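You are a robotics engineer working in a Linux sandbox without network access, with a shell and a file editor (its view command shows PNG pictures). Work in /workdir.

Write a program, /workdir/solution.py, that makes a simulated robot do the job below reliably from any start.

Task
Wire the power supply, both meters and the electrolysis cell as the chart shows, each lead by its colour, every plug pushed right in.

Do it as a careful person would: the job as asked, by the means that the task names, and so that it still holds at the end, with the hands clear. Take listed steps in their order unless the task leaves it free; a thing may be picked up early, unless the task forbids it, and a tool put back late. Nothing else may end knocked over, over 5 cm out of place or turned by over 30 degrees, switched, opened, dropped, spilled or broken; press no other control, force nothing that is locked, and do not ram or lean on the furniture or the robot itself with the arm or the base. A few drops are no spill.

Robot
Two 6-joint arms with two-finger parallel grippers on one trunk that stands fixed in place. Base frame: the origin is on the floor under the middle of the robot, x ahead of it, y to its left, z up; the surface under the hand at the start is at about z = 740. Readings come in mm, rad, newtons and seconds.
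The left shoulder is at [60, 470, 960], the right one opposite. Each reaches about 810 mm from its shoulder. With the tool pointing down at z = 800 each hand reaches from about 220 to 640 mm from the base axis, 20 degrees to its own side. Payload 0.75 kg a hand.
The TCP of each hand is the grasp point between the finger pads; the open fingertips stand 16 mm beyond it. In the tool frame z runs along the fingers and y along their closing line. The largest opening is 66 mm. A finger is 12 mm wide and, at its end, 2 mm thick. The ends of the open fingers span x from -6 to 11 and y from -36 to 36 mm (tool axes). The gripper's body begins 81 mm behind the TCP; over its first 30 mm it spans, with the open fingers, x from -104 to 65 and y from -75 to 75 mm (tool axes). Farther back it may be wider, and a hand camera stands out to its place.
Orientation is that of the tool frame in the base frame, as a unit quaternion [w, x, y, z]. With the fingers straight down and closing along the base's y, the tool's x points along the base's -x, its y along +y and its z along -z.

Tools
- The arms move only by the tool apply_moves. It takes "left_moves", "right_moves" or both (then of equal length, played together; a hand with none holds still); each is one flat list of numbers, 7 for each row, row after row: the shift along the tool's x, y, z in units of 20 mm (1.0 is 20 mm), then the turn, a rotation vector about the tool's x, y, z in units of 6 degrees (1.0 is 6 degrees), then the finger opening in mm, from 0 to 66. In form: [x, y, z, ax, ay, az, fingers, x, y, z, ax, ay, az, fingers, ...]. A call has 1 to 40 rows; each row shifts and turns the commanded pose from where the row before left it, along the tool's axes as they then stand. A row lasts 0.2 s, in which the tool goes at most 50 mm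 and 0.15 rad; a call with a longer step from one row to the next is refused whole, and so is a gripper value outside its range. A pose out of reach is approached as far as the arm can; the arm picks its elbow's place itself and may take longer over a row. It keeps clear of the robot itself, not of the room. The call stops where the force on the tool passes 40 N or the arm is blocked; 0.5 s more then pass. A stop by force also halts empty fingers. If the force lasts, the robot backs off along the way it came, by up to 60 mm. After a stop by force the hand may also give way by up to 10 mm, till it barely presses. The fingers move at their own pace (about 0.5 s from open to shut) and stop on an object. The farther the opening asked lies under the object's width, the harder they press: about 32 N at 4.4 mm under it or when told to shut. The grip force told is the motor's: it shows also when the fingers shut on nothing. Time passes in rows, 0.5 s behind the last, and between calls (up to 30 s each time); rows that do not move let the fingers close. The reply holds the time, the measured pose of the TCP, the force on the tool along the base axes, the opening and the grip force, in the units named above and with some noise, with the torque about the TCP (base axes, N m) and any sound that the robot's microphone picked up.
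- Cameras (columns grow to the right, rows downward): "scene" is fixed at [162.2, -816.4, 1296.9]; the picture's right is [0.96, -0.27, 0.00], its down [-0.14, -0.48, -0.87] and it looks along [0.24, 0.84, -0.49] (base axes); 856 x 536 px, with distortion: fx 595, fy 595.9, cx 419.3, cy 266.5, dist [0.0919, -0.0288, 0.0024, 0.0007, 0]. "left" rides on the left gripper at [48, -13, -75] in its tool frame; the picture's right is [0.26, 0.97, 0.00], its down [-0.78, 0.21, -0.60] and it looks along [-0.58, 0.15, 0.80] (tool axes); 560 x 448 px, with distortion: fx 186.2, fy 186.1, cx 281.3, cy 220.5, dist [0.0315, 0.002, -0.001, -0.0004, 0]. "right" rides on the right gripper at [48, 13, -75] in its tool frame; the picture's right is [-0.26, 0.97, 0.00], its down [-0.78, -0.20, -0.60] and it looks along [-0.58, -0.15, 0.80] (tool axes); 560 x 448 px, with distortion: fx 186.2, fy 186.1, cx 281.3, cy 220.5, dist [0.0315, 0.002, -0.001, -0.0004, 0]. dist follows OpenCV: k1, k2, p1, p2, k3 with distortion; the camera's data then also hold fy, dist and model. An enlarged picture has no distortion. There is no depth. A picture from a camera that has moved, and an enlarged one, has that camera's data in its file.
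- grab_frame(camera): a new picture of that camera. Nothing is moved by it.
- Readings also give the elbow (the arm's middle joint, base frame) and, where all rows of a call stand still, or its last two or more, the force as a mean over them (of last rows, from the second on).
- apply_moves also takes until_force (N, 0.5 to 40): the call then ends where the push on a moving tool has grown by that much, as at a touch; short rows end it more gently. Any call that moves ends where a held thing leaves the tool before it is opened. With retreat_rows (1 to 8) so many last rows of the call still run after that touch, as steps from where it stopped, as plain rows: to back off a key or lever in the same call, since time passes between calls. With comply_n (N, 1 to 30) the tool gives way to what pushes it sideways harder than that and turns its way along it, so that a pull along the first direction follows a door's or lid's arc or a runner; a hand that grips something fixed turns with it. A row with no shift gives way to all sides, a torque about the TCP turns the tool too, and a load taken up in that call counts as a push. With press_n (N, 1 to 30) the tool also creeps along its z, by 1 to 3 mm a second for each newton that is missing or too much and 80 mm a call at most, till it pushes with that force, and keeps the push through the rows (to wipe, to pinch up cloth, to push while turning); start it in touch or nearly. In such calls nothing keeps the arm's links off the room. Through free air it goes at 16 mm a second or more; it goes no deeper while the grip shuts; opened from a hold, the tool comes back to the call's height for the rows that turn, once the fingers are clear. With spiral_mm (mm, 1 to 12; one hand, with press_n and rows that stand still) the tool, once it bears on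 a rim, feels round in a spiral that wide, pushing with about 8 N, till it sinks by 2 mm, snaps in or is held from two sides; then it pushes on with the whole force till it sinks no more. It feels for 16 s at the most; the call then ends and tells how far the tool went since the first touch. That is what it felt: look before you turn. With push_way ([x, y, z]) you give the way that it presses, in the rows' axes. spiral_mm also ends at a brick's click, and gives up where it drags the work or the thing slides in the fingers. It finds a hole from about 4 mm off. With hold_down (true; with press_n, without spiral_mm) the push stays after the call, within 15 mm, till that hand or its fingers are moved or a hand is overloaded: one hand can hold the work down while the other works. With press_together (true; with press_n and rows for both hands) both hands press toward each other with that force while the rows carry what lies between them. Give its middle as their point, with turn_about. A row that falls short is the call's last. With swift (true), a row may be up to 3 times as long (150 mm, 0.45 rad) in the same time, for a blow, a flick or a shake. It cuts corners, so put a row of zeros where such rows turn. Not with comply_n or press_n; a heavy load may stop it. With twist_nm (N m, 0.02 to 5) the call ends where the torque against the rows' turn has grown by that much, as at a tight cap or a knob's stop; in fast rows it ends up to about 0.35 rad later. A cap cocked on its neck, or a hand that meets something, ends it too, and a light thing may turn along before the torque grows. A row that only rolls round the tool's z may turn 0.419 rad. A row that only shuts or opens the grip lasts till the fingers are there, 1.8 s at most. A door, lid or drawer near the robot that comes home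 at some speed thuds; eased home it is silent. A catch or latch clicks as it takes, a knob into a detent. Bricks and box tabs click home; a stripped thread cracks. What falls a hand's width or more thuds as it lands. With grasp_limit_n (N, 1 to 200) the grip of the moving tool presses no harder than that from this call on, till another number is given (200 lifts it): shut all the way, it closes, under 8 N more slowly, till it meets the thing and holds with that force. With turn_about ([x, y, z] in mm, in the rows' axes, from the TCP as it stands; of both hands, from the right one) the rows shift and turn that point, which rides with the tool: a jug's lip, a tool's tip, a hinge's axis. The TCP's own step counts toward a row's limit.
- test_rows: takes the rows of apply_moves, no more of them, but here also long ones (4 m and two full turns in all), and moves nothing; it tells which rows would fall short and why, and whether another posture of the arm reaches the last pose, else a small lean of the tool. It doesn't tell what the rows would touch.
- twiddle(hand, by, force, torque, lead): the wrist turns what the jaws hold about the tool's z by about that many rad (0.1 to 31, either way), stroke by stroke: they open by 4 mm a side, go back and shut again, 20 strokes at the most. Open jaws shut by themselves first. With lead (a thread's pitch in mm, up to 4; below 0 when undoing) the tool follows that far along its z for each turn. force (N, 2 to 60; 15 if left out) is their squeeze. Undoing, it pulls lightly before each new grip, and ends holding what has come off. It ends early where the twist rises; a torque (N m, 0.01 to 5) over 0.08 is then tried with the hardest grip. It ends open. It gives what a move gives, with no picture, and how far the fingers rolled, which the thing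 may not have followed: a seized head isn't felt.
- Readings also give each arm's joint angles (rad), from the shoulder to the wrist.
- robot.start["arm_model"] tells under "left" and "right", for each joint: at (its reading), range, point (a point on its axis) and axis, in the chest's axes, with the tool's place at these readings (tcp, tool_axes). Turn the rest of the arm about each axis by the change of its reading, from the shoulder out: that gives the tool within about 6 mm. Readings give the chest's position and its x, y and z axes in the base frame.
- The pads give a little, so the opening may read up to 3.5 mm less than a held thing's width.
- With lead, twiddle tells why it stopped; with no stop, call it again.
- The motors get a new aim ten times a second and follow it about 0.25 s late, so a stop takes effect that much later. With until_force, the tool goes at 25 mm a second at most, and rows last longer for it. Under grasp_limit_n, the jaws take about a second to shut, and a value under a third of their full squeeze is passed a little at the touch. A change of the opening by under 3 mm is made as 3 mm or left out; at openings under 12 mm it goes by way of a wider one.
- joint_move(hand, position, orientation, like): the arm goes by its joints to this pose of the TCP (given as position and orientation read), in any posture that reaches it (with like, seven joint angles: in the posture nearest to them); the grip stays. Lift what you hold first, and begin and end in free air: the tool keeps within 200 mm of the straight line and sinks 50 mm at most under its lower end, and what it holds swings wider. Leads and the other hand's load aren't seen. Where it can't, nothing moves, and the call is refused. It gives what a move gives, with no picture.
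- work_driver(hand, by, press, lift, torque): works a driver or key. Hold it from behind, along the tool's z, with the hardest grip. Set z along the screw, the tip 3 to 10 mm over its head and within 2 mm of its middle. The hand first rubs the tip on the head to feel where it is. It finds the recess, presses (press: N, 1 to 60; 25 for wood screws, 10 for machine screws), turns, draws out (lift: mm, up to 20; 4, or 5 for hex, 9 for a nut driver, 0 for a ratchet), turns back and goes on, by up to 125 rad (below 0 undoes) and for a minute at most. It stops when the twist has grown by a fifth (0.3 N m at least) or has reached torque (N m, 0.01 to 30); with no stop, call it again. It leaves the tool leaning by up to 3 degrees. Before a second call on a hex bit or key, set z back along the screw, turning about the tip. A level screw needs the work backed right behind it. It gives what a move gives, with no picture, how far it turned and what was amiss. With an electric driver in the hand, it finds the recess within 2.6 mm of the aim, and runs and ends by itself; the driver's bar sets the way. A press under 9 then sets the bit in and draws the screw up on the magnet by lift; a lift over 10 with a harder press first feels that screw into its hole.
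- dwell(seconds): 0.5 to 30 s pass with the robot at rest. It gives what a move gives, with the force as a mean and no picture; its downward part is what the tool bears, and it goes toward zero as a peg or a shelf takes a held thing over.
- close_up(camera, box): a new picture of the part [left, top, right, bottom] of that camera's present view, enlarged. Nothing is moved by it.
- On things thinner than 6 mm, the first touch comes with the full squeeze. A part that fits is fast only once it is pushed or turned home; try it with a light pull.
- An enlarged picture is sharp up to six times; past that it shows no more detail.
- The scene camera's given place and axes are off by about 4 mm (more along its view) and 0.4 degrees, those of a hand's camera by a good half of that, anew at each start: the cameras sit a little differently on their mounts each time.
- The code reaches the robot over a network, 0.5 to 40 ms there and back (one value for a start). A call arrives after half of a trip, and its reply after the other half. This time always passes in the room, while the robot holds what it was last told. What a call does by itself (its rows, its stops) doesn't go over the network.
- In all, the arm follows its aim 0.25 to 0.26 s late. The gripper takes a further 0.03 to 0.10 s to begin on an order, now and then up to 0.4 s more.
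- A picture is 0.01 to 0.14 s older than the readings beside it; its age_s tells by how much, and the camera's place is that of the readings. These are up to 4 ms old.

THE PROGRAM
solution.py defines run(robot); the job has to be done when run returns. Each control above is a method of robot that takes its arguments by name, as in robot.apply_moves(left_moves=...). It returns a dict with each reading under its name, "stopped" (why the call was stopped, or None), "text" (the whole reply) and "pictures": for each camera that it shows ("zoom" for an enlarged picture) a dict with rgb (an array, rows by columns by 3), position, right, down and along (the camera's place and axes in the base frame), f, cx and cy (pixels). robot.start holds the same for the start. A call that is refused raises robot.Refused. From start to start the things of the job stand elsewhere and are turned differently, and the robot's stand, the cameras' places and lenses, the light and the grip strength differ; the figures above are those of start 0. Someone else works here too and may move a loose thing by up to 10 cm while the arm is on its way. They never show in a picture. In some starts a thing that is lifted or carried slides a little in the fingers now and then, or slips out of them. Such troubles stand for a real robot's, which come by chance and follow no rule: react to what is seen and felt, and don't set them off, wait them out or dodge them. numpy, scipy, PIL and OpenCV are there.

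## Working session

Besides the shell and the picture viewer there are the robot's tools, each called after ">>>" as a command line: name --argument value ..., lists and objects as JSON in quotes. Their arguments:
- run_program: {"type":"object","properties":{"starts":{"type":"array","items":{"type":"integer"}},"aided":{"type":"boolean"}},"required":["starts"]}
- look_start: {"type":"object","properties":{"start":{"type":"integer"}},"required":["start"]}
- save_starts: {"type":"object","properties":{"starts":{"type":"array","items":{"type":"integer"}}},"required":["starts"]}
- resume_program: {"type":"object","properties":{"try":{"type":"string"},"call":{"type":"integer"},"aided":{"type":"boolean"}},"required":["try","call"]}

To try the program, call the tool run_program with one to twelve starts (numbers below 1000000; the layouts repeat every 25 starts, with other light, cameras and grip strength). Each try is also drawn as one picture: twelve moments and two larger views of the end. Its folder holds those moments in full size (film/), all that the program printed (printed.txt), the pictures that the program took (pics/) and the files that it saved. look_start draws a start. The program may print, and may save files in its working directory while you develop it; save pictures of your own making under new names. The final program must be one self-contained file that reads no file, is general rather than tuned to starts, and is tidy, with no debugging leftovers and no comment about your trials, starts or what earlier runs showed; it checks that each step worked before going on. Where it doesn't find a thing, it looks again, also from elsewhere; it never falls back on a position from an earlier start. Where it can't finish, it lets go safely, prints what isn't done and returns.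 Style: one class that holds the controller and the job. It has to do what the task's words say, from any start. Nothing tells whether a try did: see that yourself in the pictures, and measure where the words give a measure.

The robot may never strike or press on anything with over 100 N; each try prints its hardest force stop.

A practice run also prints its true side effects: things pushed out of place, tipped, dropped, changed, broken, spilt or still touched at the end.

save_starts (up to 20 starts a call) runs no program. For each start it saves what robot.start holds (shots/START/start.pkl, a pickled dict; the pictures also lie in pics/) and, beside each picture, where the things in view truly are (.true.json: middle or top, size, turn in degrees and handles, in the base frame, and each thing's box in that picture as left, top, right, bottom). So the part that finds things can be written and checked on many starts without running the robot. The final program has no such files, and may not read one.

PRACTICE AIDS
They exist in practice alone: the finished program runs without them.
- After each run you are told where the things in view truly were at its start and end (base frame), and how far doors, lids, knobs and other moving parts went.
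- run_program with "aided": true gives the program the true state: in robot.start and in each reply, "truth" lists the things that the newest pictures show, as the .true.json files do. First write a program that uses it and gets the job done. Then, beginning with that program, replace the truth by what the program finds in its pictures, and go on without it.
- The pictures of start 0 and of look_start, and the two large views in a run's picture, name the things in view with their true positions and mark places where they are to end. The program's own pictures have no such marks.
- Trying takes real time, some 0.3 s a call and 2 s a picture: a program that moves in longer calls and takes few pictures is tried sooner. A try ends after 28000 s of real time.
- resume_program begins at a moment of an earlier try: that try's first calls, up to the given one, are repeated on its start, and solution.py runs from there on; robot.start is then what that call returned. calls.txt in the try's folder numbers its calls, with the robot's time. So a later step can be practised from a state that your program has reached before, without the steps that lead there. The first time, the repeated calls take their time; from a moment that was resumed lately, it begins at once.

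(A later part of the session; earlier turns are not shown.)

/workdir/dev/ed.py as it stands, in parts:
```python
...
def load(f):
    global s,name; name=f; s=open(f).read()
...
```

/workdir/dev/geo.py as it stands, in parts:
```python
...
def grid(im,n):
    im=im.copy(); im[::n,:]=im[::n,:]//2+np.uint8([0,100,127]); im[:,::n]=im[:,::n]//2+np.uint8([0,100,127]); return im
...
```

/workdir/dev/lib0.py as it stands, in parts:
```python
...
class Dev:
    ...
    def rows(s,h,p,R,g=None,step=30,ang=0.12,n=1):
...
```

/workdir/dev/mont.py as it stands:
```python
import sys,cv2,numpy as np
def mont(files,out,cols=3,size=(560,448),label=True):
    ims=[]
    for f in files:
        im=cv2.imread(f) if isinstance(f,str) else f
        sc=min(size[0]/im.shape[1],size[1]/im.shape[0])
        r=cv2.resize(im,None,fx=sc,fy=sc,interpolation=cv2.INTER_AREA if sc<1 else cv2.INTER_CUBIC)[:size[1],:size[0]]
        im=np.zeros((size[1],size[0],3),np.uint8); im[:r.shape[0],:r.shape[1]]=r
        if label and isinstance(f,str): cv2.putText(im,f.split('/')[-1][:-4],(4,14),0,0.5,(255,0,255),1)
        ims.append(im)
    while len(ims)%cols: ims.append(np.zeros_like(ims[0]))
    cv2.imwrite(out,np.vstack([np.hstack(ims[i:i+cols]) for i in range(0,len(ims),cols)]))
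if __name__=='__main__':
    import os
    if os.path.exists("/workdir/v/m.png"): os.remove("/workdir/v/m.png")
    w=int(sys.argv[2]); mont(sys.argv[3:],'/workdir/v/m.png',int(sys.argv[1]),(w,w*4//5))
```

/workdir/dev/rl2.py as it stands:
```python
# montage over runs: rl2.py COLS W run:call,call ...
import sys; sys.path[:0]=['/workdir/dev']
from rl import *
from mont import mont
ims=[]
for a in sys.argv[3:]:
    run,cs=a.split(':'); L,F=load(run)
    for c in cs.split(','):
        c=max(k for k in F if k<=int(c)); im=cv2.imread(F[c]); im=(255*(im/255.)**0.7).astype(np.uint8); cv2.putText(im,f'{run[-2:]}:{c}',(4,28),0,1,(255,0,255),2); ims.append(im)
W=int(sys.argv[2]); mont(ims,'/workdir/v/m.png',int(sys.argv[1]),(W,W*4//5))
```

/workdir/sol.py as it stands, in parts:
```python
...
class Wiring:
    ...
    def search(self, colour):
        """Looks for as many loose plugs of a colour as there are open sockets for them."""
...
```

```bash
cd /workdir && awk -F'[][ ]' '$2>=118 && $2<=165' runs/021_start3/log.txt | cut -c1-215
```

```text
[119 164s] play tip [-25.6   1.7  -0.4] h0.4 F [-3.9, -4.0, 1.5] w 10.7 true [434.0, -119.0, 776.0] h0 p0 true [485. -53.] 0
[120 164s] sight_sockets [('cel', 3, 0.65)] moved [-0.3  0.3  0. ] hand [ 0.3 -0.5  1.5] now [481.7 -39.2   0.6] true [485. -53.] 0
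[121 166s] play tip [-15.3   0.7  -0.7] h0.5 F [-2.9, -4.7, 1.3] w 10.7 true [444.0, -119.0, 774.0] h0 p0 true [485. -53.] 0
[122 166s] sight_held [ 439.8 -105.1  774.9] h0.3 p0.1 true [444.0, -119.0, 774.0] h0 p0 change [ 0.2 -0.1 -0.2] [ 0.1 -0.   0.2] pad [ 2.3 -1.  11.9]
[123 166s] sight_sockets [('cel', 3, 0.61)] moved [ 0.1  0.  -0. ] hand [-0.  -0.1 -0.2] now [481.7 -39.2   0.6] true [485. -53.] 0
[124 167s] play tip [-12.4  -0.3   0.3] h0.4 F [-3.3, -5.3, 1.4] w 10.7 true [447.0, -120.0, 775.0] h0 p0 true [485. -53.] 0
[125 168s] play tip [-11.4   0.1   0.1] h0.4 F [-4.4, -4.8, 1.5] w 10.7 true [448.0, -119.0, 774.0] h0 p0 true [485. -53.] 0
[126 169s] play tip [-8.6 -0.7 -0.7] h0.3 F [-4.5, -3.9, 1.4] w 10.7 true [451.0, -120.0, 774.0] h0 p0 true [485. -53.] 0
[127 170s] play tip [-6.2  0.3 -0.1] h0.3 F [-3.4, -4.4, 0.9] w 10.7 true [453.0, -119.0, 774.0] h0 p0 true [485. -53.] 0
[128 170s] play tip [-4.8  0.4 -0.3] h0.3 F [-3.3, -5.3, 1.5] w 10.7 true [454.0, -119.0, 774.0] h0 p0 true [485. -53.] 0
[129 170s] sight_sockets [('cel', 3, 0.53)] moved [ 0.1 -0.2 -0. ] hand [ 0.   0.2 -0.1] now [481.8 -39.4   0.6] true [485. -53.] 0
[130 171s] play tip [-2.8 -0.3 -0.1] h0.2 F [-3.8, -3.8, 1.3] w 10.7 true [456.0, -120.0, 774.0] h0 p0 true [485. -53.] 0
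[131 172s] play tip [-0.6 -0.1  0.4] h0.2 F [-2.5, -4.5, 0.6] w 10.7 true [459.0, -120.0, 775.0] h0 p0 true [485. -53.] 0
[132 173s] play tip [ 0.7  0.6 -0. ] h0.1 F [-5.3, -4.9, 2.7] w 10.7 true [459.0, -119.0, 774.0] h0 p0 true [485. -53.] 0
[133 173s] play tip [ 0.8  0.4 -0.1] h-0.0 F [-6.4, -5.8, 2.5] w 10.7 true [459.0, -119.0, 775.0] h0 p0 true [485. -53.] 0
[134 174s] play tip [ 0.9  0.5 -0.1] h-0.1 F [-8.3, -8.1, 5.2] w 10.7 true [459.0, -119.0, 775.0] h0 p0 true [485. -53.] 0
[135 175s] play tip [ 1.1  0.7 -0.5] h-0.2 F [-11.1, -9.4, 6.1] w 10.7 true [459.0, -118.0, 774.0] h-1 p0 true [485. -53.] 0
[136 175s] sight_sockets [('cel', 3, 0.49)] moved [ 0.3 -0.3 -0. ] hand [ 0.   0.1 -0.1] now [482.1 -39.7   0.6] true [485. -53.] 0
[137 177s] play tip [-9.1 -1.4 -1.8] h0.6 F [4.2, 4.8, -2.6] w 10.7 true [450.0, -122.0, 773.0] h0 p1 true [485. -53.] 0
[138 180s] play tip [-15.    0.2   0.1] h0.5 F [-3.3, -3.9, 0.9] w 10.7 true [445.0, -120.0, 775.0] h0 p1 true [485. -53.] 0
[139 180s] sight_held [ 440.3 -106.1  775.9] h-0.0 p0.3 true [445.0, -120.0, 775.0] h0 p1 change [ 0.4 -0.2 -0.4] [ 0.2 -0.5  0.4] pad [ 2.3 -1.  11.9]
[140 180s] sight_sockets [('cel', 3, 0.56)] moved [ 0.1 -0.  -0. ] hand [ 0.1 -0.2  0.2] now [482.2 -39.7   0.5] true [485. -53.] 0
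[141 181s] play tip [-12.8  -0.4   0.7] h-0.2 F [-2.8, -3.6, 1.6] w 10.7 true [447.0, -120.0, 775.0] h0 p1 true [485. -53.] 0
[142 182s] play tip [-10.4  -0.7  -0.9] h-0.3 F [-3.6, -4.2, 2.2] w 10.7 true [450.0, -120.0, 773.0] h0 p1 true [485. -53.] 0
[143 182s] play tip [-7.8  0.1 -0.2] h-0.2 F [-3.8, -3.3, 1.9] w 10.7 true [452.0, -119.0, 774.0] h0 p1 true [485. -53.] 0
[144 183s] play tip [-5.2 -0.1  0.6] h-0.2 F [-4.2, -5.0, 1.5] w 10.7 true [455.0, -119.0, 775.0] h0 p1 true [485. -53.] 0
[145 183s] sight_sockets [('cel', 3, 0.51)] moved [-0.   0.1  0. ] hand [-0.  -0.1 -0. ] now [482.2 -39.6   0.5] true [485. -53.] 0
[146 184s] play tip [-3.9 -0.1 -0.3] h-0.1 F [-3.6, -3.9, 0.2] w 10.7 true [456.0, -119.0, 774.0] h0 p1 true [485. -53.] 0
[147 185s] play tip [-1.7  0.2  0.2] h-0.1 F [-3.6, -4.5, 1.5] w 10.7 true [458.0, -119.0, 774.0] h0 p1 true [485. -53.] 0
[148 186s] play tip [-0.3  0.8 -0.4] h-0.1 F [-5.4, -5.2, 1.8] w 10.7 true [459.0, -118.0, 774.0] h0 p1 true [485. -53.] 0
[149 186s] play tip [-0.2  0.7 -0.3] h-0.2 F [-6.2, -5.7, 2.3] w 10.7 true [459.0, -118.0, 774.0] h0 p1 true [485. -53.] 0
[150 187s] play tip [-0.   0.7 -0.2] h-0.3 F [-9.5, -7.3, 4.5] w 10.7 true [459.0, -118.0, 774.0] h0 p1 true [485. -53.] 0
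[151 188s] play tip [ 0.   0.6 -0.3] h-0.4 F [-11.2, -8.8, 5.6] w 10.7 true [459.0, -118.0, 774.0] h0 p1 true [485. -53.] 0
[152 188s] sight_sockets [('cel', 3, 0.51)] moved [ 0.2 -0.4 -0. ] hand [ 0.   0.2 -0.1] now [482.4 -40.    0.5] true [485. -53.] 0
[153 190s] play tip [-9.4 -1.1 -1.3] h0.3 F [3.9, 5.0, -3.5] w 10.7 true [451.0, -121.0, 773.0] h1 p1 true [485. -53.] 0
[154 193s] play tip [-15.7  -0.5   0.1] h0.4 F [-3.8, -4.7, 1.0] w 10.7 true [444.0, -121.0, 774.0] h1 p1 true [485. -53.] 0
[155 193s] sight_held [ 440.4 -106.8  775.7] h0.5 p0.3 true [444.0, -121.0, 774.0] h1 p1 change [-0.1  0.  -0.2] [-0.  -0.2 -0.1] pad [ 2.3 -1.  11.9]
[156 193s] sight_sockets [('cel', 3, 0.56)] moved [ 0.  0. -0.] hand [ 0.  -0.2  0. ] now [482.4 -40.    0.5] true [485. -53.] 0
[157 194s] play tip [-12.7  -1.1   0.5] h0.3 F [-3.7, -2.5, 1.3] w 10.7 true [447.0, -121.0, 774.0] h1 p1 true [485. -53.] 0
[158 195s] play tip [-11.    0.1  -1. ] h0.3 F [-2.9, -4.1, 1.5] w 10.7 true [449.0, -120.0, 773.0] h1 p1 true [485. -53.] 0
[159 195s] play tip [-8.2  0.4  0.1] h0.3 F [-3.2, -4.6, 1.7] w 10.7 true [452.0, -119.0, 774.0] h1 p1 true [485. -53.] 0
[160 196s] play tip [-5.9  0.8 -0.1] h0.3 F [-4.4, -4.7, 1.0] w 10.7 true [454.0, -119.0, 774.0] h1 p1 true [485. -53.] 0
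[161 196s] sight_sockets [('cel', 3, 0.57)] moved [-0.1  0.   0. ] hand [ 0.  -0.   0.1] now [482.4 -39.9   0.5] true [485. -53.] 0
[162 197s] play tip [-4.4 -0.2  0.4] h0.3 F [-3.7, -4.8, 0.5] w 10.7 true [455.0, -120.0, 774.0] h1 p1 true [485. -53.] 0
[163 198s] play tip [-1.8  0.2 -0.2] h0.4 F [-3.3, -4.8, 1.3] w 10.7 true [458.0, -119.0, 774.0] h1 p1 true [485. -53.] 0
[164 198s] play tip [-0.1  0.2 -0. ] h0.4 F [-4.2, -4.9, 1.4] w 10.7 true [459.0, -119.0, 774.0] h1 p1 true [485. -53.] 0
[165 199s] play tip [-0.1  0.1 -0.1] h0.1 F [-7.3, -6.8, 3.6] w 10.7 true [459.0, -119.0, 774.0] h1 p1 true [485. -53.] 0
```

```bash
cd /workdir && cat > dev/t21.py <<'E'
# true tip error before contact at each entry
import sys,re,glob,numpy as np
for run in sys.argv[1].split(','):
  A=[]
  for f in sorted(glob.glob(f'/workdir/runs/{run}*/log.txt')):
    L=open(f).read().split('\n'); arm='?'; rows=[]; Z=[]
    for l in L:
        m=re.search(r'\] (take|retake) (\w+) (\w+)',l)
        if m: arm=m[2][0]; col=m[3]; rows=[]
        m=re.search(r'sight_plugged.*depth (1[5-7]\S*) true \[(.*?)\]',l)
        if m: Z.append(float(m[2].split(',')[2]))
        a=re.search(r'play tip \[(.*?)\] h(\S+) F.*?true \[(.*?)\] h(\S+) p(\S+)',l)
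        if a:
            t=np.array(a[1].split(),float); c=np.array(a[3].split(','),float)
            if -16<t[0]<-1: rows.append(c[2]-27*np.sin(np.radians(float(a[5])))-t[2]-775.5)
        if ('] enter' in l or "didn't find" in l) and rows:
            A.append((f.split('/')[-2][9:],arm,col,np.mean(rows),'ok' if 'enter' in l else 'FAIL',len(rows))); rows=[]
    print(f.split('/')[-2],'home z %.2f'%np.mean(Z or [0]),' '.join('%s%s%.1f%s'%(a[1],a[2][:2],a[3],'' if a[4]=='ok' and a[5]<9 else '*' if a[4]=='ok' else '!') for a in A if a[0]==f.split('/')[-2][9:]))
  print(run,np.mean([a[3] for a in A]),np.std([a[3] for a in A]))
E
python3 dev/t21.py 019,020,021
```

```text
019_start11 home z 775.00 lbl1.0 rbl0.2 lgr1.3 rgr-0.1
019_start17 home z 775.00 lbl1.0 rbl-0.4 lgr0.6 rgr1.7 rbl1.0 rbl-2.9 lye1.0
019_start19 home z 775.00 lbl1.3 rbl1.3 rgr0.5 rgr1.7 rbl1.5 rbl0.6 lye1.3
019_start21 home z 775.00 lbl2.4 lbl1.4 lgr1.0 rgr-0.4 rbl1.4 rbl1.8 lye1.6 lye3.2 lre2.6 lre2.5
019 1.064240351901471 1.122222646043835
020_start10 home z 775.00 lre0.0 lre1.3 rgr0.6 lbl0.8 rbl0.5 rbl2.9 rgr2.4
020_start11 home z 775.00 lye0.9 lbl1.6 lgr0.4 lye1.0 lre1.2 lre0.9 rbl0.7 rgr2.2 rbl1.1
020_start17 home z 775.00 lgr0.8 lye1.3 lye0.6 lre-0.2 lre0.1 lbl0.7 rbl0.4 rbl1.1 rbl1.7 rgr2.0
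020_start19 home z 775.00 lbl1.5 rbl-0.0 rgr0.9 rgr1.0 lye2.2 rbl2.4 rbl1.6 lye-2.0 lre0.2 lre0.1
020_start20 home z 775.00 rgr-0.9 lye-0.6 lye1.4 lbl2.0 rbl0.6 rgr2.0 rbl1.2 rbl0.9 lre1.6 lre3.3
020_start23 home z 775.00 rgr1.4 lbl1.2 rgr1.5 rbl-0.8 rbl1.3 rye-0.3*
020 0.9794405471357398 0.9654249573508997
021_start10 home z 775.00 rgr-1.4 lre-1.5 lre-1.5* lbl-2.0 rbl-2.0 rgr-1.0 rbl-1.8 rbl-0.7 lye-1.6
021_start11 home z 775.00 rbl-2.3 rgr-0.2 lye-0.8 lye-0.4 lre-0.8 lbl-1.3 lre-1.7 rbl-0.6 rbl-0.5 rgr-0.6
021_start19 home z 775.00 lbl-0.3 lre-1.2 lre-0.7 rbl-0.7 rgr-3.0! lye-1.4* lye-0.6 rgr-1.1 rgr-0.4 rbl-2.0 rbl-1.2
021_start23 home z 775.00 rgr-0.7* rgr-0.0 rye-0.8 lye-0.6 lre-0.7 lre1.0 lbl-0.1 rbl-4.5! rbl-5.5! rbl-3.7! rbl-1.1 rbl6.7* rbl-4.9! rbl-2.2 rbl-1.6
021_start3 home z 775.00 rbl-0.1 rbl-2.3! rbl-0.4 lye-1.1* lye-4.4! lye-1.3! lye-0.7! rgr-2.1!
021_start7 home z 0.00 
021 -1.253278243528296 1.6805191540776445
```

```bash
cd /workdir && grep -E "take|sight_held|sight_loose|TROUBLE|enter|relay|push " runs/021_start23/log.txt | awk -F'[][ ]' '$2>=500 && $2<=1125' | cut -c1-190
```

```text
[505 618s] enter black ('supply', 0) roll 0 tip [ 4.7 -0.6 -1.2]
[513 630s] push ('supply', 0) calls 8 snapped True
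[525 649s] sight_loose black [ 399.5 -194.3  745.8] h-2.5 p-0.2 true [399.0, -198.0, 746.0] h-2 p0 
[539 666s] sight_held [ 367.6 -190.6  776.6] h-1.9 p0.2 true [370.0, -195.0, 776.0] h-2 p1 change [ 2.8  0.  -1.3] [-0.   0.4 -0. ] pad [1.3 1.3 9. ]
[539 666s] take right black tilt 25 width 10.4 grip 29.3
[544 674s] sight_held [ 444.  -121.7  774.5] h-0.3 p0.1 true [445.0, -126.0, 773.0] h0 p1 change [-0.2  0.3 -0.2] [0.  0.1 0.1] pad [1.1 1.3 9.1]
[560 686s] sight_held [ 440.8 -121.2  777. ] h-0.6 p1.7 true [444.0, -126.0, 775.0] h0 p4 change [ 0.7  0.1 -2. ] [ 0.1 -1.5  0.3] pad [1.1 1.3 9.1]
[562 688s] sight_held [ 443.7 -122.   775.3] h-0.3 p0.3 true [446.0, -127.0, 773.0] h0 p3 change [0.3 0.  0.2] [-0.  -0.1 -0. ] pad [1.1 1.3 9.1]
[579 702s] sight_held [ 444.3 -121.4  777.5] h-1.0 p1.8 true [448.0, -126.0, 775.0] h0 p7 change [ 0.4  0.3 -2. ] [ 0.1 -1.7  0.2] pad [1.1 1.3 9.1]
[581 705s] sight_held [ 445.2 -121.   775.4] h-0.6 p0.4 true [449.0, -126.0, 772.0] h1 p5 change [ 0.1 -0.   0.3] [ 0.  -0.3  0. ] pad [1.1 1.3 9.1]
[596 716s] sight_held [ 442.8 -122.2  777.2] h-0.7 p1.2 true [447.0, -127.0, 774.0] h1 p6 change [ 0.1 -0.3 -1.1] [ 0.1 -1.1  0.2] pad [1.1 1.3 9.1]
[609] TROUBLE the black plug didn't find its socket
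[616 738s] plan_relay ('cell', 2) right tilt 25 sign 1 from [ 405.8 -191.   745.9] h-2.6 p-0.3 to [ 406.3 -134.1  746. ] h0.0 p0.0
[618 744s] sight_loose black [ 401.1 -190.6  746. ] h-2.8 p0.1 true [401.0, -195.0, 746.0] h-2 p0 
[633 762s] sight_held [ 370.7 -188.3  775.7] h-2.9 p-0.1 true [372.0, -192.0, 775.0] h-3 p1 change [ 1.4 -0.1 -1. ] [0.2 0.3 0.5] pad [1.1 1.3 9.1]
[633 762s] take right black tilt 25 width 10.7 grip 28.8
[643 779s] sight_loose black [ 401.5 -132.1  746. ] h8.5 p0.0 true [400.0, -135.0, 746.0] h9 p0 
[658 797s] sight_held [ 370.  -139.5  776.6] h8.5 p-0.0 true [372.0, -142.0, 775.0] h9 p0 change [ 2.9 -0.1 -0.9] [0.1 0.4 0.2] pad [0.9 1.3 9. ]
[658 797s] take right black tilt 25 width 10.4 grip 28.2
[663 804s] sight_held [ 444.3 -122.1  774.8] h-0.6 p-0.1 true [446.0, -126.0, 773.0] h0 p1 change [ 0.1  0.4 -0.4] [0.  0.2 0. ] pad [1.  1.3 9.1]
[680 818s] sight_held [ 442.3 -121.2  777.9] h-0.7 p2.1 true [446.0, -126.0, 775.0] h0 p5 change [ 0.7  0.1 -2.5] [ 0.1 -1.9  0.2] pad [1.  1.3 9.1]
[682 820s] sight_held [ 444.3 -122.1  776.4] h-0.6 p0.3 true [448.0, -127.0, 773.0] h0 p3 change [0.4 0.  0.1] [-0.  -0.3 -0.1] pad [1.  1.3 9.1]
[696 831s] sight_held [ 443.3 -121.1  776.5] h-1.0 p1.3 true [447.0, -126.0, 773.0] h0 p5 change [ 0.4 -0.1 -1.1] [ 0.1 -1.1  0.1] pad [1.  1.3 9.1]
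[711 843s] sight_held [ 444.5 -122.2  776. ] h-0.6 p1.2 true [449.0, -127.0, 772.0] h1 p6 change [-0.5  0.3 -0.9] [ 0.  -1.1 -0. ] pad [1.  1.3 9.1]
[725 854s] sight_held [ 443.7 -121.5  776.2] h-0.9 p1.5 true [448.0, -127.0, 772.0] h1 p7 change [ 0.9 -0.  -1. ] [ 0.1 -1.2  0.3] pad [1.  1.3 9.1]
[739] TROUBLE the black plug didn't find its socket
[746 876s] plan_relay ('cell', 2) right tilt 25 sign 1 from [ 407.1 -132.6  745.9] h10.9 p-0.1 to [355.5 -72.6 746. ] h0.0 p0.0
[748 882s] sight_loose black [ 403.8 -132.4  746. ] h11.0 p-0.1 true [404.0, -135.0, 746.0] h11 p0 
[764 901s] sight_held [ 372.  -138.8  776.3] h10.7 p0.3 true [373.0, -142.0, 776.0] h11 p1 change [ 2.8 -0.  -0.7] [0.3 0.  0.6] pad [1.  1.3 9.1]
[764 901s] take right black tilt 25 width 10.7 grip 28.7
[774 919s] sight_loose black [375.7 -82.  745.9] h22.2 p-0.4 true [374.0, -85.0, 746.0] h22 p0 
[789 937s] sight_held [352.4 -96.1 776.6] h22.2 p0.9 true [353.0, -98.0, 775.0] h22 p1 change [ 2.8  0.  -0.3] [-0.3 -0.  -0.5] pad [1.  1.3 9.2]
[789 937s] take right black tilt 25 width 10.7 grip 29.0
[794 945s] sight_held [ 440.7 -121.1  776.1] h-0.6 p-0.2 true [443.0, -126.0, 775.0] h-1 p0 change [ 1.1  0.2 -1.4] [-0.   0.3 -0. ] pad [1.1 1.3 9.4]
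[811 958s] sight_held [ 439.  -121.1  777.1] h-0.1 p1.1 true [445.0, -126.0, 774.0] h-1 p2 change [ 2.6 -0.1 -3.5] [-0.2 -0.7 -0.5] pad [1.1 1.3 9.4]
[813 960s] sight_held [ 443.7 -120.6  775.6] h-0.5 p0.1 true [449.0, -125.0, 772.0] h-2 p1 change [0. 0. 0.] [0. 0. 0.] pad [1.1 1.3 9.4]
[831 974s] sight_held [ 445.4 -122.   776.1] h-2.3 p0.6 true [449.0, -127.0, 772.0] h-2 p1 change [-2.   0.6  0.8] [ 0.7 -0.3  1.5] pad [1.1 1.3 9.4]
[833 977s] sight_held [ 443.2 -122.1  776.7] h-1.5 p1.1 true [447.0, -127.0, 771.0] h0 p0 change [ 0.  -0.5 -1.6] [ 0.4 -1.1  0.7] pad [1.1 1.3 9.4]
[835 980s] sight_held [ 444.  -122.4  776.6] h-1.0 p0.5 true [448.0, -127.0, 770.0] h1 p-1 change [-0.2  0.  -0.7] [ 0.2 -0.6  0.4] pad [1.1 1.3 9.4]
[846] TROUBLE the black plug didn't find its socket
[853 1000s] plan_relay ('cell', 2) right tilt 25 sign 1 from [382.2 -82.5 746. ] h26.7 p-0.0 to [356.2 -52.5 746. ] h0.0 p0.0
[855 1007s] sight_loose black [382.  -83.8 745.9] h27.4 p-0.1 true [379.0, -86.0, 746.0] h27 p0 
[870 1024s] sight_held [352.6 -98.9 776.1] h27.2 p1.4 true [352.0, -101.0, 775.0] h27 p1 change [ 3.6 -0.2 -0.5] [-0.  -0.5 -0.1] pad [1.1 1.3 9.4]
[870 1024s] take right black tilt 25 width 10.4 grip 29.0
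[880 1042s] sight_loose black [350.3 -52.8 746. ] h30.6 p0.1 true [347.0, -56.0, 746.0] h31 p0 
[894 1058s] sight_held [320.4 -72.1 776.2] h30.2 p0.5 true [320.0, -74.0, 774.0] h30 p0 change [ 3.3 -0.2 -1.3] [ 0.2 -0.2  0.4] pad [1.1 1.2 9.5]
[894 1058s] take right black tilt 25 width 10.7 grip 29.4
[899 1066s] sight_held [ 442.9 -119.7  774.9] h-0.5 p-0.1 true [443.0, -124.0, 774.0] h0 p0 change [ 0.6  0.1 -0.4] [0.1 0.4 0.2] pad [1.2 1.2 9.6]
[914 1075s] enter black ('cell', 2) roll 0 tip [ 3.2  0.1 -1.1]
[925 1092s] push ('cell', 2) calls 11 snapped True
[936 1109s] sight_loose blue [ 395.6 -359.9  746. ] h-2.5 p0.1 true [389.0, -355.0, 746.0] h-6 p0 
[950 1125s] sight_held [ 364.3 -357.8  778.6] h-2.3 p0.6 true [361.0, -354.0, 776.0] h-6 p1 change [ 2.3 -0.2 -1.5] [ 0.  -0.3  0. ] pad [1.2 1.2 9.6]
[950 1125s] take right blue tilt 15 width 10.4 grip 29.1
[955 1133s] sight_held [ 441.  -307.1  775.4] h-1.0 p-0.1 true [440.0, -302.0, 781.0] h-4 p0 change [ 0.1  0.3 -0.6] [-0.   0.2 -0.1] pad [1.2 1.2 9.5]
[973 1144s] enter blue ('voltmeter', 1) roll 0 tip [ 8.6  2.5 -2.2]
[985 1162s] push ('voltmeter', 1) calls 12 snapped False
[996] TROUBLE the blue plug is out of its socket
[1006 1194s] sight_loose blue [ 430.7 -230.2  745.9] h21.2 p0.1 true [427.0, -228.0, 746.0] h20 p0 OVERLAIN
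[1006 1194s] plan_relay ('cell', 3) right tilt 25 sign 1 from [ 430.7 -230.2  745.9] h21.2 p0.1 to [ 412.3 -200.2  746. ] h0.0 p0.0
[1008 1198s] sight_loose blue [ 430.2 -230.4  745.8] h21.3 p-0.1 true [427.0, -228.0, 746.0] h20 p0 OVERLAIN
[1024 1216s] sight_held [ 399.4 -245.4  778.9] h19.8 p0.3 true [400.0, -243.0, 777.0] h20 p6 change [ 3.3  0.3 -3.9] [0.6 0.4 1.2] pad [1.2 1.2 9.5]
[1024 1216s] take right blue tilt 25 width 10.7 grip 29.2
[1034 1234s] sight_loose blue [ 416.6 -197.7  745.9] h14.2 p0.0 true [412.0, -196.0, 746.0] h13 p0 
[1049 1251s] sight_held [ 388.1 -210.2  774.8] h13.6 p-1.2 true [385.0, -209.0, 774.0] h13 p1 change [ 0.9  0.  -1.4] [0.3 1.6 0.9] pad [1.2 1.2 9.4]
[1049 1251s] take right blue tilt 15 width 10.4 grip 29.2
[1054 1259s] sight_held [ 447.7 -167.7  777.2] h2.0 p1.4 true [446.0, -166.0, 776.0] h1 p2 change [ 1.7  0.2 -1.9] [-0.1 -1.  -0.4] pad [1.1 1.2 9.2]
[1056 1261s] sight_held [ 448.8 -167.7  775.6] h1.6 p0.2 true [447.0, -167.0, 774.0] h1 p1 change [ 0.3 -0.1 -0.2] [-0.1 -0.2 -0.2] pad [1.1 1.2 9.2]
[1071 1273s] sight_held [ 448.6 -167.7  777.4] h1.1 p2.0 true [448.0, -167.0, 774.0] h1 p5 change [ 0.2 -0.1 -2. ] [ 0.1 -1.7  0.3] pad [1.1 1.2 9.2]
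[1073 1276s] sight_held [ 449.3 -168.2  776.1] h1.5 p0.9 true [448.0, -168.0, 773.0] h1 p4 change [0.  0.4 0.1] [-0.  -0.6 -0.1] pad [1.1 1.2 9.2]
[1087 1286s] sight_held [ 450.7 -168.   775.2] h1.2 p1.0 true [450.0, -168.0, 772.0] h1 p4 change [ 0.1 -0.1 -0.3] [ 0.  -0.8  0. ] pad [1.1 1.2 9.2]
[1103 1299s] sight_held [ 448.9 -167.8  777. ] h0.9 p1.5 true [448.0, -168.0, 773.0] h2 p7 change [ 0.   0.5 -1.2] [ 0.1 -1.4  0.2] pad [1.1 1.2 9.2]
[1117] TROUBLE the blue plug didn't find its socket
[1124 1321s] plan_relay ('cell', 3) right tilt 25 sign 1 from [ 426.8 -199.4  745.9] h14.0 p-0.2 to [ 410.9 -169.4  746. ] h0.0 p0.0
```

```bash
cd /workdir && cat > dev/t22.py <<'E'
import sys,re,glob,numpy as np
from collections import defaultdict
D=defaultdict(list)
for f in sorted(glob.glob('/workdir/runs/02[01]*/log.txt')):
    for l in open(f):
        a=re.search(r'play tip \[(.*?)\] h(\S+) F.*?true \[(.*?)\] h(\S+) p(\S+)',l)
        if a:
            t=np.array(a[1].split(),float); c=np.array(a[3].split(','),float)
            if 7<t[0]<13: D[int(float(a[5]))].append(c[2])
for p in sorted(D): print(p,len(D[p]),round(np.mean(D[p]),2))
E
python3 dev/t22.py; python3 - <<'E'
import pickle
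L=pickle.load(open('/workdir/runs/021_start23/log.pkl','rb'))
print([t for t in L[579][2]['truth'] if 'black' in t['name']])
E
```

```text
-6 6 777.33
-5 10 777.1
-4 19 776.32
-3 47 776.06
-2 40 776.05
-1 12 775.83
0 47 775.06
1 65 774.68
2 59 774.0
3 70 774.0
4 57 773.53
5 1 773.0
9 4 778.25
10 4 778.75
27 1 764.0
[{'name': 'black lead', 'centre': [315.0, 35.0, 750.0], 'corners': [[443.0, 275.0, 775.0], [330.0, 215.0, 749.0], [264.0, -143.0, 742.0], [423.0, -126.0, 772.0]], 'top_z': 775.0}, {'name': 'black plug', 'centre': [468.0, 277.0, 775.0], 'size': [12.0, 12.0, 54.0], 'yaw': -86.0, 'tilt': 90, 'foot_top_z': [768.0, 782.0]}, {'name': 'black plug', 'centre': [448.0, -126.0, 775.0], 'size': [12.0, 12.0, 54.0], 'yaw': -90.0, 'tilt': 97, 'foot_top_z': [765.0, 784.0]}]
```

```bash
cd /workdir && sed -i 's/c\[2\]-27\*np.sin(np.radians(float(a\[5\])))-t\[2\]-775.5/c[2]+27*np.sin(np.radians(float(a[5])))-t[2]-775/' dev/t21.py && python3 dev/t21.py 019,020,021; grep -E "play|sight_" runs/021_start23/log.txt | awk -F'[][ ]' '$2>=541 && $2<=561' | cut -c1-190
```

```text
019_start11 home z 775.00 lbl1.5 rbl1.6 lgr0.9 rgr1.4
019_start17 home z 775.00 lbl1.5 rbl1.0 lgr1.1 rgr1.3 rbl1.5 rbl1.4 lye1.5
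019_start19 home z 775.00 lbl1.8 rbl1.8 rgr1.0 rgr2.2 rbl2.0 rbl1.1 lye1.8
019_start21 home z 775.00 lbl2.4 lbl0.9 lgr1.1 rgr1.2 rbl1.9 rbl1.5 lye1.1 lye1.8 lre2.1 lre2.0
019 1.5104535256495448 0.40320369844684384
020_start10 home z 775.00 lre1.4 lre1.8 rgr2.1 lbl2.2 rbl1.0 rbl2.4 rgr1.9
020_start11 home z 775.00 lye1.4 lbl2.1 lgr0.9 lye1.5 lre1.7 lre1.4 rbl1.2 rgr1.7 rbl1.6
020_start17 home z 775.00 lgr1.3 lye1.8 lye2.1 lre1.0 lre1.5 lbl1.2 rbl0.9 rbl1.6 rbl1.2 rgr1.5
020_start19 home z 775.00 lbl2.0 rbl0.5 rgr1.4 rgr1.5 lye1.8 rbl2.0 rbl1.5 lye0.8 lre1.7 lre1.6
020_start20 home z 775.00 rgr1.4 lye0.9 lye1.9 lbl2.5 rbl1.1 rgr2.5 rbl1.7 rbl1.4 lre2.1 lre1.9
020_start23 home z 775.00 rgr1.9 lbl1.7 rgr2.0 rbl0.7 rbl1.8 rye0.2*
020 1.5596828581945639 0.49223606605625925
021_start10 home z 775.00 rgr0.1 lre-1.0 lre-0.0* lbl0.4 rbl-0.5 rgr-0.5 rbl-0.3 rbl-0.2 lye-0.2
021_start11 home z 775.00 rbl-0.9 rgr0.3 lye-0.3 lye0.1 lre-0.3 lbl0.1 lre-0.2 rbl-0.1 rbl0.0 rgr-0.1
021_start19 home z 775.00 lbl0.2 lre-0.7 lre-0.2 rbl-0.2 rgr-4.7! lye-0.4* lye-0.1 rgr-0.6 rgr0.1 rbl-0.5 rbl0.2
021_start23 home z 775.00 rgr-0.6* rgr0.4 rye-0.3 lye-0.1 lre-0.2 lre0.5 lbl0.4 rbl-0.1! rbl-0.2! rbl-3.2! rbl-0.6 rbl6.8* rbl-0.4! rbl-0.8 rbl-0.2
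021_start3 home z 775.00 rbl0.4 rbl-0.3! rbl0.1 lye-0.6* lye-0.9! lye-0.9! lye-0.7! rgr-0.9!
021_start7 home z 0.00 
021 -0.24182995553785083 1.2708918503889013
[541 671s] play tip [-26.6   2.3  -0.4] h-0.2 F [-3.2, -3.4, 2.3] w 10.4 true [434.0, -124.0, 774.0] h-1 p0 true [ 485. -100.] -1
[542 671s] sight_sockets [('cel', 2, 0.76)] moved [-0.  -0.1  0. ] hand [ 0.   0.2 -0. ] now [486.7 -96.4  -0.5] true [ 485. -100.] -1
[543 674s] play tip [-15.6   0.2  -1.2] h-0.2 F [-2.7, -4.1, 0.2] w 10.4 true [445.0, -126.0, 773.0] h0 p1 true [ 485. -100.] -1
[544 674s] sight_held [ 444.  -121.7  774.5] h-0.3 p0.1 true [445.0, -126.0, 773.0] h0 p1 change [-0.2  0.3 -0.2] [0.  0.1 0.1] pad [1.1 1.3 9.1]
[545 674s] sight_sockets [('cel', 2, 0.62)] moved [-0.1 -0.  -0. ] hand [0.  0.  0.2] now [486.6 -96.4  -0.5] true [ 485. -100.] -1
[546 674s] play tip [-12.8   0.8  -0.5] h-0.2 F [-3.4, -3.9, 1.2] w 10.4 true [448.0, -126.0, 774.0] h0 p1 true [ 485. -100.] -1
[547 675s] play tip [-10.7  -0.5  -0.2] h-0.3 F [-3.6, -3.6, 1.1] w 10.4 true [450.0, -127.0, 774.0] h0 p1 true [ 485. -100.] -1
[548 676s] play tip [-7.8  0.2  0.3] h-0.3 F [-4.3, -3.5, 1.2] w 10.4 true [453.0, -126.0, 774.0] h0 p1 true [ 485. -100.] -1
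[549 677s] play tip [-6.3 -0.8 -0.3] h-0.4 F [-3.8, -4.3, 1.0] w 10.4 true [454.0, -127.0, 774.0] h0 p1 true [ 485. -100.] -1
[550 677s] play tip [-4.3  0.7  0.7] h-0.1 F [-3.3, -2.9, 1.7] w 10.4 true [456.0, -126.0, 775.0] h0 p1 true [ 485. -100.] -1
[551 677s] sight_sockets [('cel', 2, 0.5)] moved [-0.1 -0.1 -0.1] hand [-0.1  0.2  0.1] now [486.5 -96.6  -0.6] true [ 485. -100.] -1
[552 678s] play tip [-3.1  0.2  0.5] h-0.4 F [-2.9, -4.2, 1.5] w 10.4 true [457.0, -127.0, 774.0] h0 p1 true [ 485. -100.] -1
[553 679s] play tip [-2.  -0.  -0.2] h-0.3 F [-3.6, -3.7, 0.9] w 10.4 true [459.0, -127.0, 774.0] h0 p1 true [ 485. -100.] -1
[554 680s] play tip [-1.4  0.6 -0.3] h-0.5 F [-5.6, -5.3, 3.4] w 10.4 true [459.0, -126.0, 774.0] h-1 p0 true [ 485. -100.] -1
[555 680s] play tip [-1.3  0.6 -0.6] h-0.7 F [-8.6, -6.9, 5.2] w 10.4 true [459.0, -126.0, 774.0] h-1 p1 true [ 485. -100.] -1
[556 681s] play tip [-0.8  1.3 -1.6] h-0.7 F [-8.4, -6.6, 4.0] w 10.4 true [459.0, -126.0, 773.0] h0 p3 true [ 485. -100.] -1
[557 681s] sight_sockets [('cel', 2, 0.5)] moved [-0.3 -0.  -0. ] hand [-0.   0.   0.1] now [486.3 -96.6  -0.7] true [ 485. -100.] -1
[558 683s] play tip [-11.   -0.1  -1.7] h-0.0 F [4.1, 4.8, -3.6] w 10.4 true [449.0, -127.0, 773.0] h0 p4 true [ 485. -100.] -1
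[559 686s] play tip [-16.7   1.    0.1] h-0.3 F [-4.0, -4.0, 0.5] w 10.4 true [444.0, -126.0, 775.0] h0 p4 true [ 485. -100.] -1
[560 686s] sight_held [ 440.8 -121.2  777. ] h-0.6 p1.7 true [444.0, -126.0, 775.0] h0 p4 change [ 0.7  0.1 -2. ] [ 0.1 -1.5  0.3] pad [1.1 1.3 9.1]
[561 688s] play tip [-15.1   0.2   0.1] h-0.4 F [-4.0, -3.9, 2.2] w 10.4 true [446.0, -127.0, 773.0] h0 p3 true [ 485. -100.] -1
```

```bash
cd /workdir && cat > dev/t23.py <<'E'
# each approach: true tip offset (aside, above) just before contact and outcome
import sys,re,glob,numpy as np
OFF={'supply':(22,-22),'ammeter':(24,-24),'cell':(66,26,-26,-66),'voltmeter':(24,-24)}
R=[]
for f in sorted(sum([glob.glob(f'/workdir/runs/{r}*/log.txt') for r in sys.argv[1].split(',')],[])):
    L=open(f).read().split('\n'); arm='?'; tr=[]; so=None
    def flush(ok):
        global tr
        pre=[t for t in tr if -16<t[0][0]<-1.5]; 
        last=[t for t in tr if t[0][0]<0.3]
        if pre and last and max(t[0][0] for t in tr)>-3:
            bias=np.mean([t[1]-t[0][1:] for t in pre],0)
            first=next((t for t in tr if t[0][0]>-1.2),tr[-1])
            R.append((f.split('/')[-2],arm,ok,*bias,*(first[0][1:]+bias),*(tr[-1][2]-pre[-1][2])))
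        tr=[]
    for l in L:
        m=re.search(r'\] (take|retake) (\w+) (\w+)',l)
        if m: arm=m[2][0]; tr=[]; on=m[1]=='take'
        m=re.search(r"sight_sockets \[\('(\w+)', (\d)",l)
        if m: so=(next(k for k in OFF if k.startswith(m[1])),int(m[2]))
        a=re.search(r'play tip \[(.*?)\] h(\S+) F \[(.*?)\].*?true \[(.*?)\] h(\S+) p(\S+) true \[(.*?)\] (\S+)',l)
        if a and on:
            t=np.array(a[1].split(),float); c=np.array(a[4].split(','),float); d=np.array(a[7].split(),float); yaw=np.radians(float(a[8]))
            tip=c+27*np.array([1,np.radians(float(a[5])),np.radians(float(a[6]))])
            aside=(tip[:2]-d)@[-np.sin(yaw),np.cos(yaw)]-OFF[so[0]][so[1]]
            if tr and t[0]<tr[-1][0][0]-4: flush(False)
            if abs(aside)<8: tr.append((t,np.array([aside,tip[2]-775]),np.array(a[3].split(','),float)))
        if '] enter' in l: flush(True); on=False
for arm in 'lr':
  for ok in (True,False):
    A=np.array([r[3:] for r in R if r[1]==arm and r[2]==ok])
    if len(A): print(arm,ok,len(A),'bias',A[:,:2].mean(0).round(2),A[:,:2].std(0).round(2),'at contact',A[:,2:4].mean(0).round(2),A[:,2:4].std(0).round(2),'dF',A[:,4:].mean(0).round(1))
import matplotlib; matplotlib.use('Agg'); import matplotlib.pyplot as P
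P.figure(figsize=(6,6))
for r in R: P.plot(r[5]*(1 if r[1]=='l' else -1),r[6],('go' if r[2] else 'rx'),ms=5)
P.xlim(-4,4);P.ylim(-4,4);P.grid();P.xlabel('own side');P.savefig('v/m.png',dpi=70)
E
python3 dev/t23.py 019,020,021
```

```text
l True 59 bias [0.01 1.04] [0.62 0.92] at contact [-0.09  0.97] [0.77 1.04] dF [-4.   1.4  0.4]
l False 16 bias [-0.07 -0.72] [0.37 0.28] at contact [-0.48 -0.7 ] [0.47 0.47] dF [-5.6  4.2  3.5]
r True 63 bias [-0.05  0.95] [0.63 1.18] at contact [-0.05  0.95] [1.02 1.28] dF [-4.  -2.   0.8]
r False 26 bias [-0.58 -0.62] [0.49 0.93] at contact [ 0.33 -1.04] [0.46 1.13] dF [-3.8 -2.1  1.7]Traceback (most recent call last):
  File "/workdir/dev/t23.py", line 33, in <module>
    import matplotlib; matplotlib.use('Agg'); import matplotlib.pyplot as P
    ^^^^^^^^^^^^^^^^^
ModuleNotFoundError: No module named 'matplotlib'
```

```bash
cd /workdir && grep -E "search|relay|take |TROUBLE|enter|push " runs/021_start10/log.txt | cut -c1-200 | tail -42; ls runs/021_start10; grep -E "search|relay|TROUBLE" runs/021_start3/log.txt | cut -c1-200 | tail -8
```

```text
[316 402s] enter black ('supply', 0) roll 0 tip [ 5.   0.  -0.5]
[327 419s] push ('supply', 0) calls 11 snapped True
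[335 431s] search black calls 3 [ 386.9 -204.4  745.9] h-23.8 p-0.1 true [385.0, -203.0, 746.0] h-23 p0
[354 455s] take right black tilt 25 width 10.6 grip 29.0
[374 471s] enter black ('cell', 2) roll 0 tip [ 4.   0.8 -1. ]
[384 486s] push ('cell', 2) calls 10 snapped True
[432 583s] search green calls 43 [476.7  -4.8 746. ] h45.2 p0.0 true [474.0, -3.0, 746.0] h46 p0
[452 612s] take right green tilt 25 width 10.6 grip 29.9
[473 630s] enter green ('cell', 1) roll 0 tip [ 4.4  1.  -0.9]
[484 646s] push ('cell', 1) calls 11 snapped True
[491 656s] search blue calls 2 [ 438.5 -368.   745.9] h-15.5 p-0.3 true [435.0, -366.0, 746.0] h-15 p0 | [ 457.8 -223.3  745.9] h2.7 p-0.1 true [454.0, -222.0, 746.0] h2 p0
[510 680s] take right blue tilt 20 width 10.6 grip 29.0
[531 697s] enter blue ('cell', 3) roll 0 tip [ 4.8  0.3 -1.3]
[542 714s] push ('cell', 3) calls 11 snapped True
[549 723s] search blue calls 2 [ 440.1 -366.7  745.9] h-50.8 p-0.1 true [435.0, -363.0, 746.0] h-51 p0
[568 749s] take right blue tilt 20 width 10.6 grip 29.4
[588 767s] enter blue ('voltmeter', 1) roll 0 tip [ 5.2  0.3 -0.6]
[594 775s] push ('voltmeter', 1) calls 6 snapped True
[602 788s] search yellow calls 3 [441.9  67.9 746. ] h48.6 p-0.0 true [440.0, 70.0, 746.0] h48 p0 | [497.2 -37.3 746. ] h71.1 p0.0 true [494.0, -34.0, 751.0] h57 p-20
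[602] TROUBLE a plug lies where no hand can take it
[602] TROUBLE a plug lies where no hand can take it
[602] TROUBLE a plug lies where no hand can take it
[602] TROUBLE a plug lies where no hand can take it
[606 824s] plan_relay ('ammeter', 1) left tilt 25 sign 1 from [446.6  75.2 746.3] h47.8 p0.3 to [458.1  45.2 746. ] h0.0 p0.0
[625 847s] take left yellow tilt 25 width 10.6 grip 30.3
[631 858s] search yellow calls 2 [449.   46.7 746. ] h33.2 p-0.1 true [452.0, 47.0, 746.0] h34 p0 | [492.9 -32.7 746. ] h68.0 p0.0 true [494.0, -34.0, 750.0] h56 p-20
[649 884s] take left yellow tilt 25 width 10.6 grip 29.9
[670 902s] enter yellow ('ammeter', 1) roll 0 tip [ 4.3 -0.5 -1. ]
[681 918s] push ('ammeter', 1) calls 11 snapped False
[696 936s] retake left ('ammeter', 1)
[701 943s] push ('ammeter', 1) calls 5 snapped True
[709 956s] search yellow calls 3 [504. -36. 746.] h64.7 p0.0 true [498.0, -34.0, 751.0] h52 p-21
[709] TROUBLE a plug lies where no hand can take it
[709] TROUBLE a plug lies where no hand can take it
[709] TROUBLE a plug lies where no hand can take it
[709] TROUBLE a plug lies where no hand can take it
    return self.relay(plug, socket)
  File "solution.py", line 1233, in relay
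    arm, tilt, sign, spot = self.plan_relay(plug, socket)
  File "solution.py", line 1003, in plan_relay
    raise Trouble("a plug lies where no hand can take it")
<run_path>.Trouble: a plug lies where no hand can take it
calls.txt
film
film.png
log.pkl
log.txt
pics
printed.txt
snap.pkl
solution.py
[929 1040s] search green calls 2 [436.1 -72.2 745.9] h25.0 p-0.2 true [436.0, -77.0, 746.0] h26 p0 | [442.9 -15.8 745.9] h-12.4 p-0.3 true [442.0, -21.0, 746.0] h-12 p0
[929] TROUBLE a plug lies where no hand can take it
[929] TROUBLE a plug lies where no hand can take it
[929] TROUBLE a plug lies where no hand can take it
    return self.relay(plug, socket)
  File "solution.py", line 1233, in relay
    arm, tilt, sign, spot = self.plan_relay(plug, socket)
  File "solution.py", line 1003, in plan_relay
```

```bash
cd /workdir && python3 dev/rl2.py 2 640 021s10:602,709 021s3:929 021s10:432
```

```text
(no output)
```

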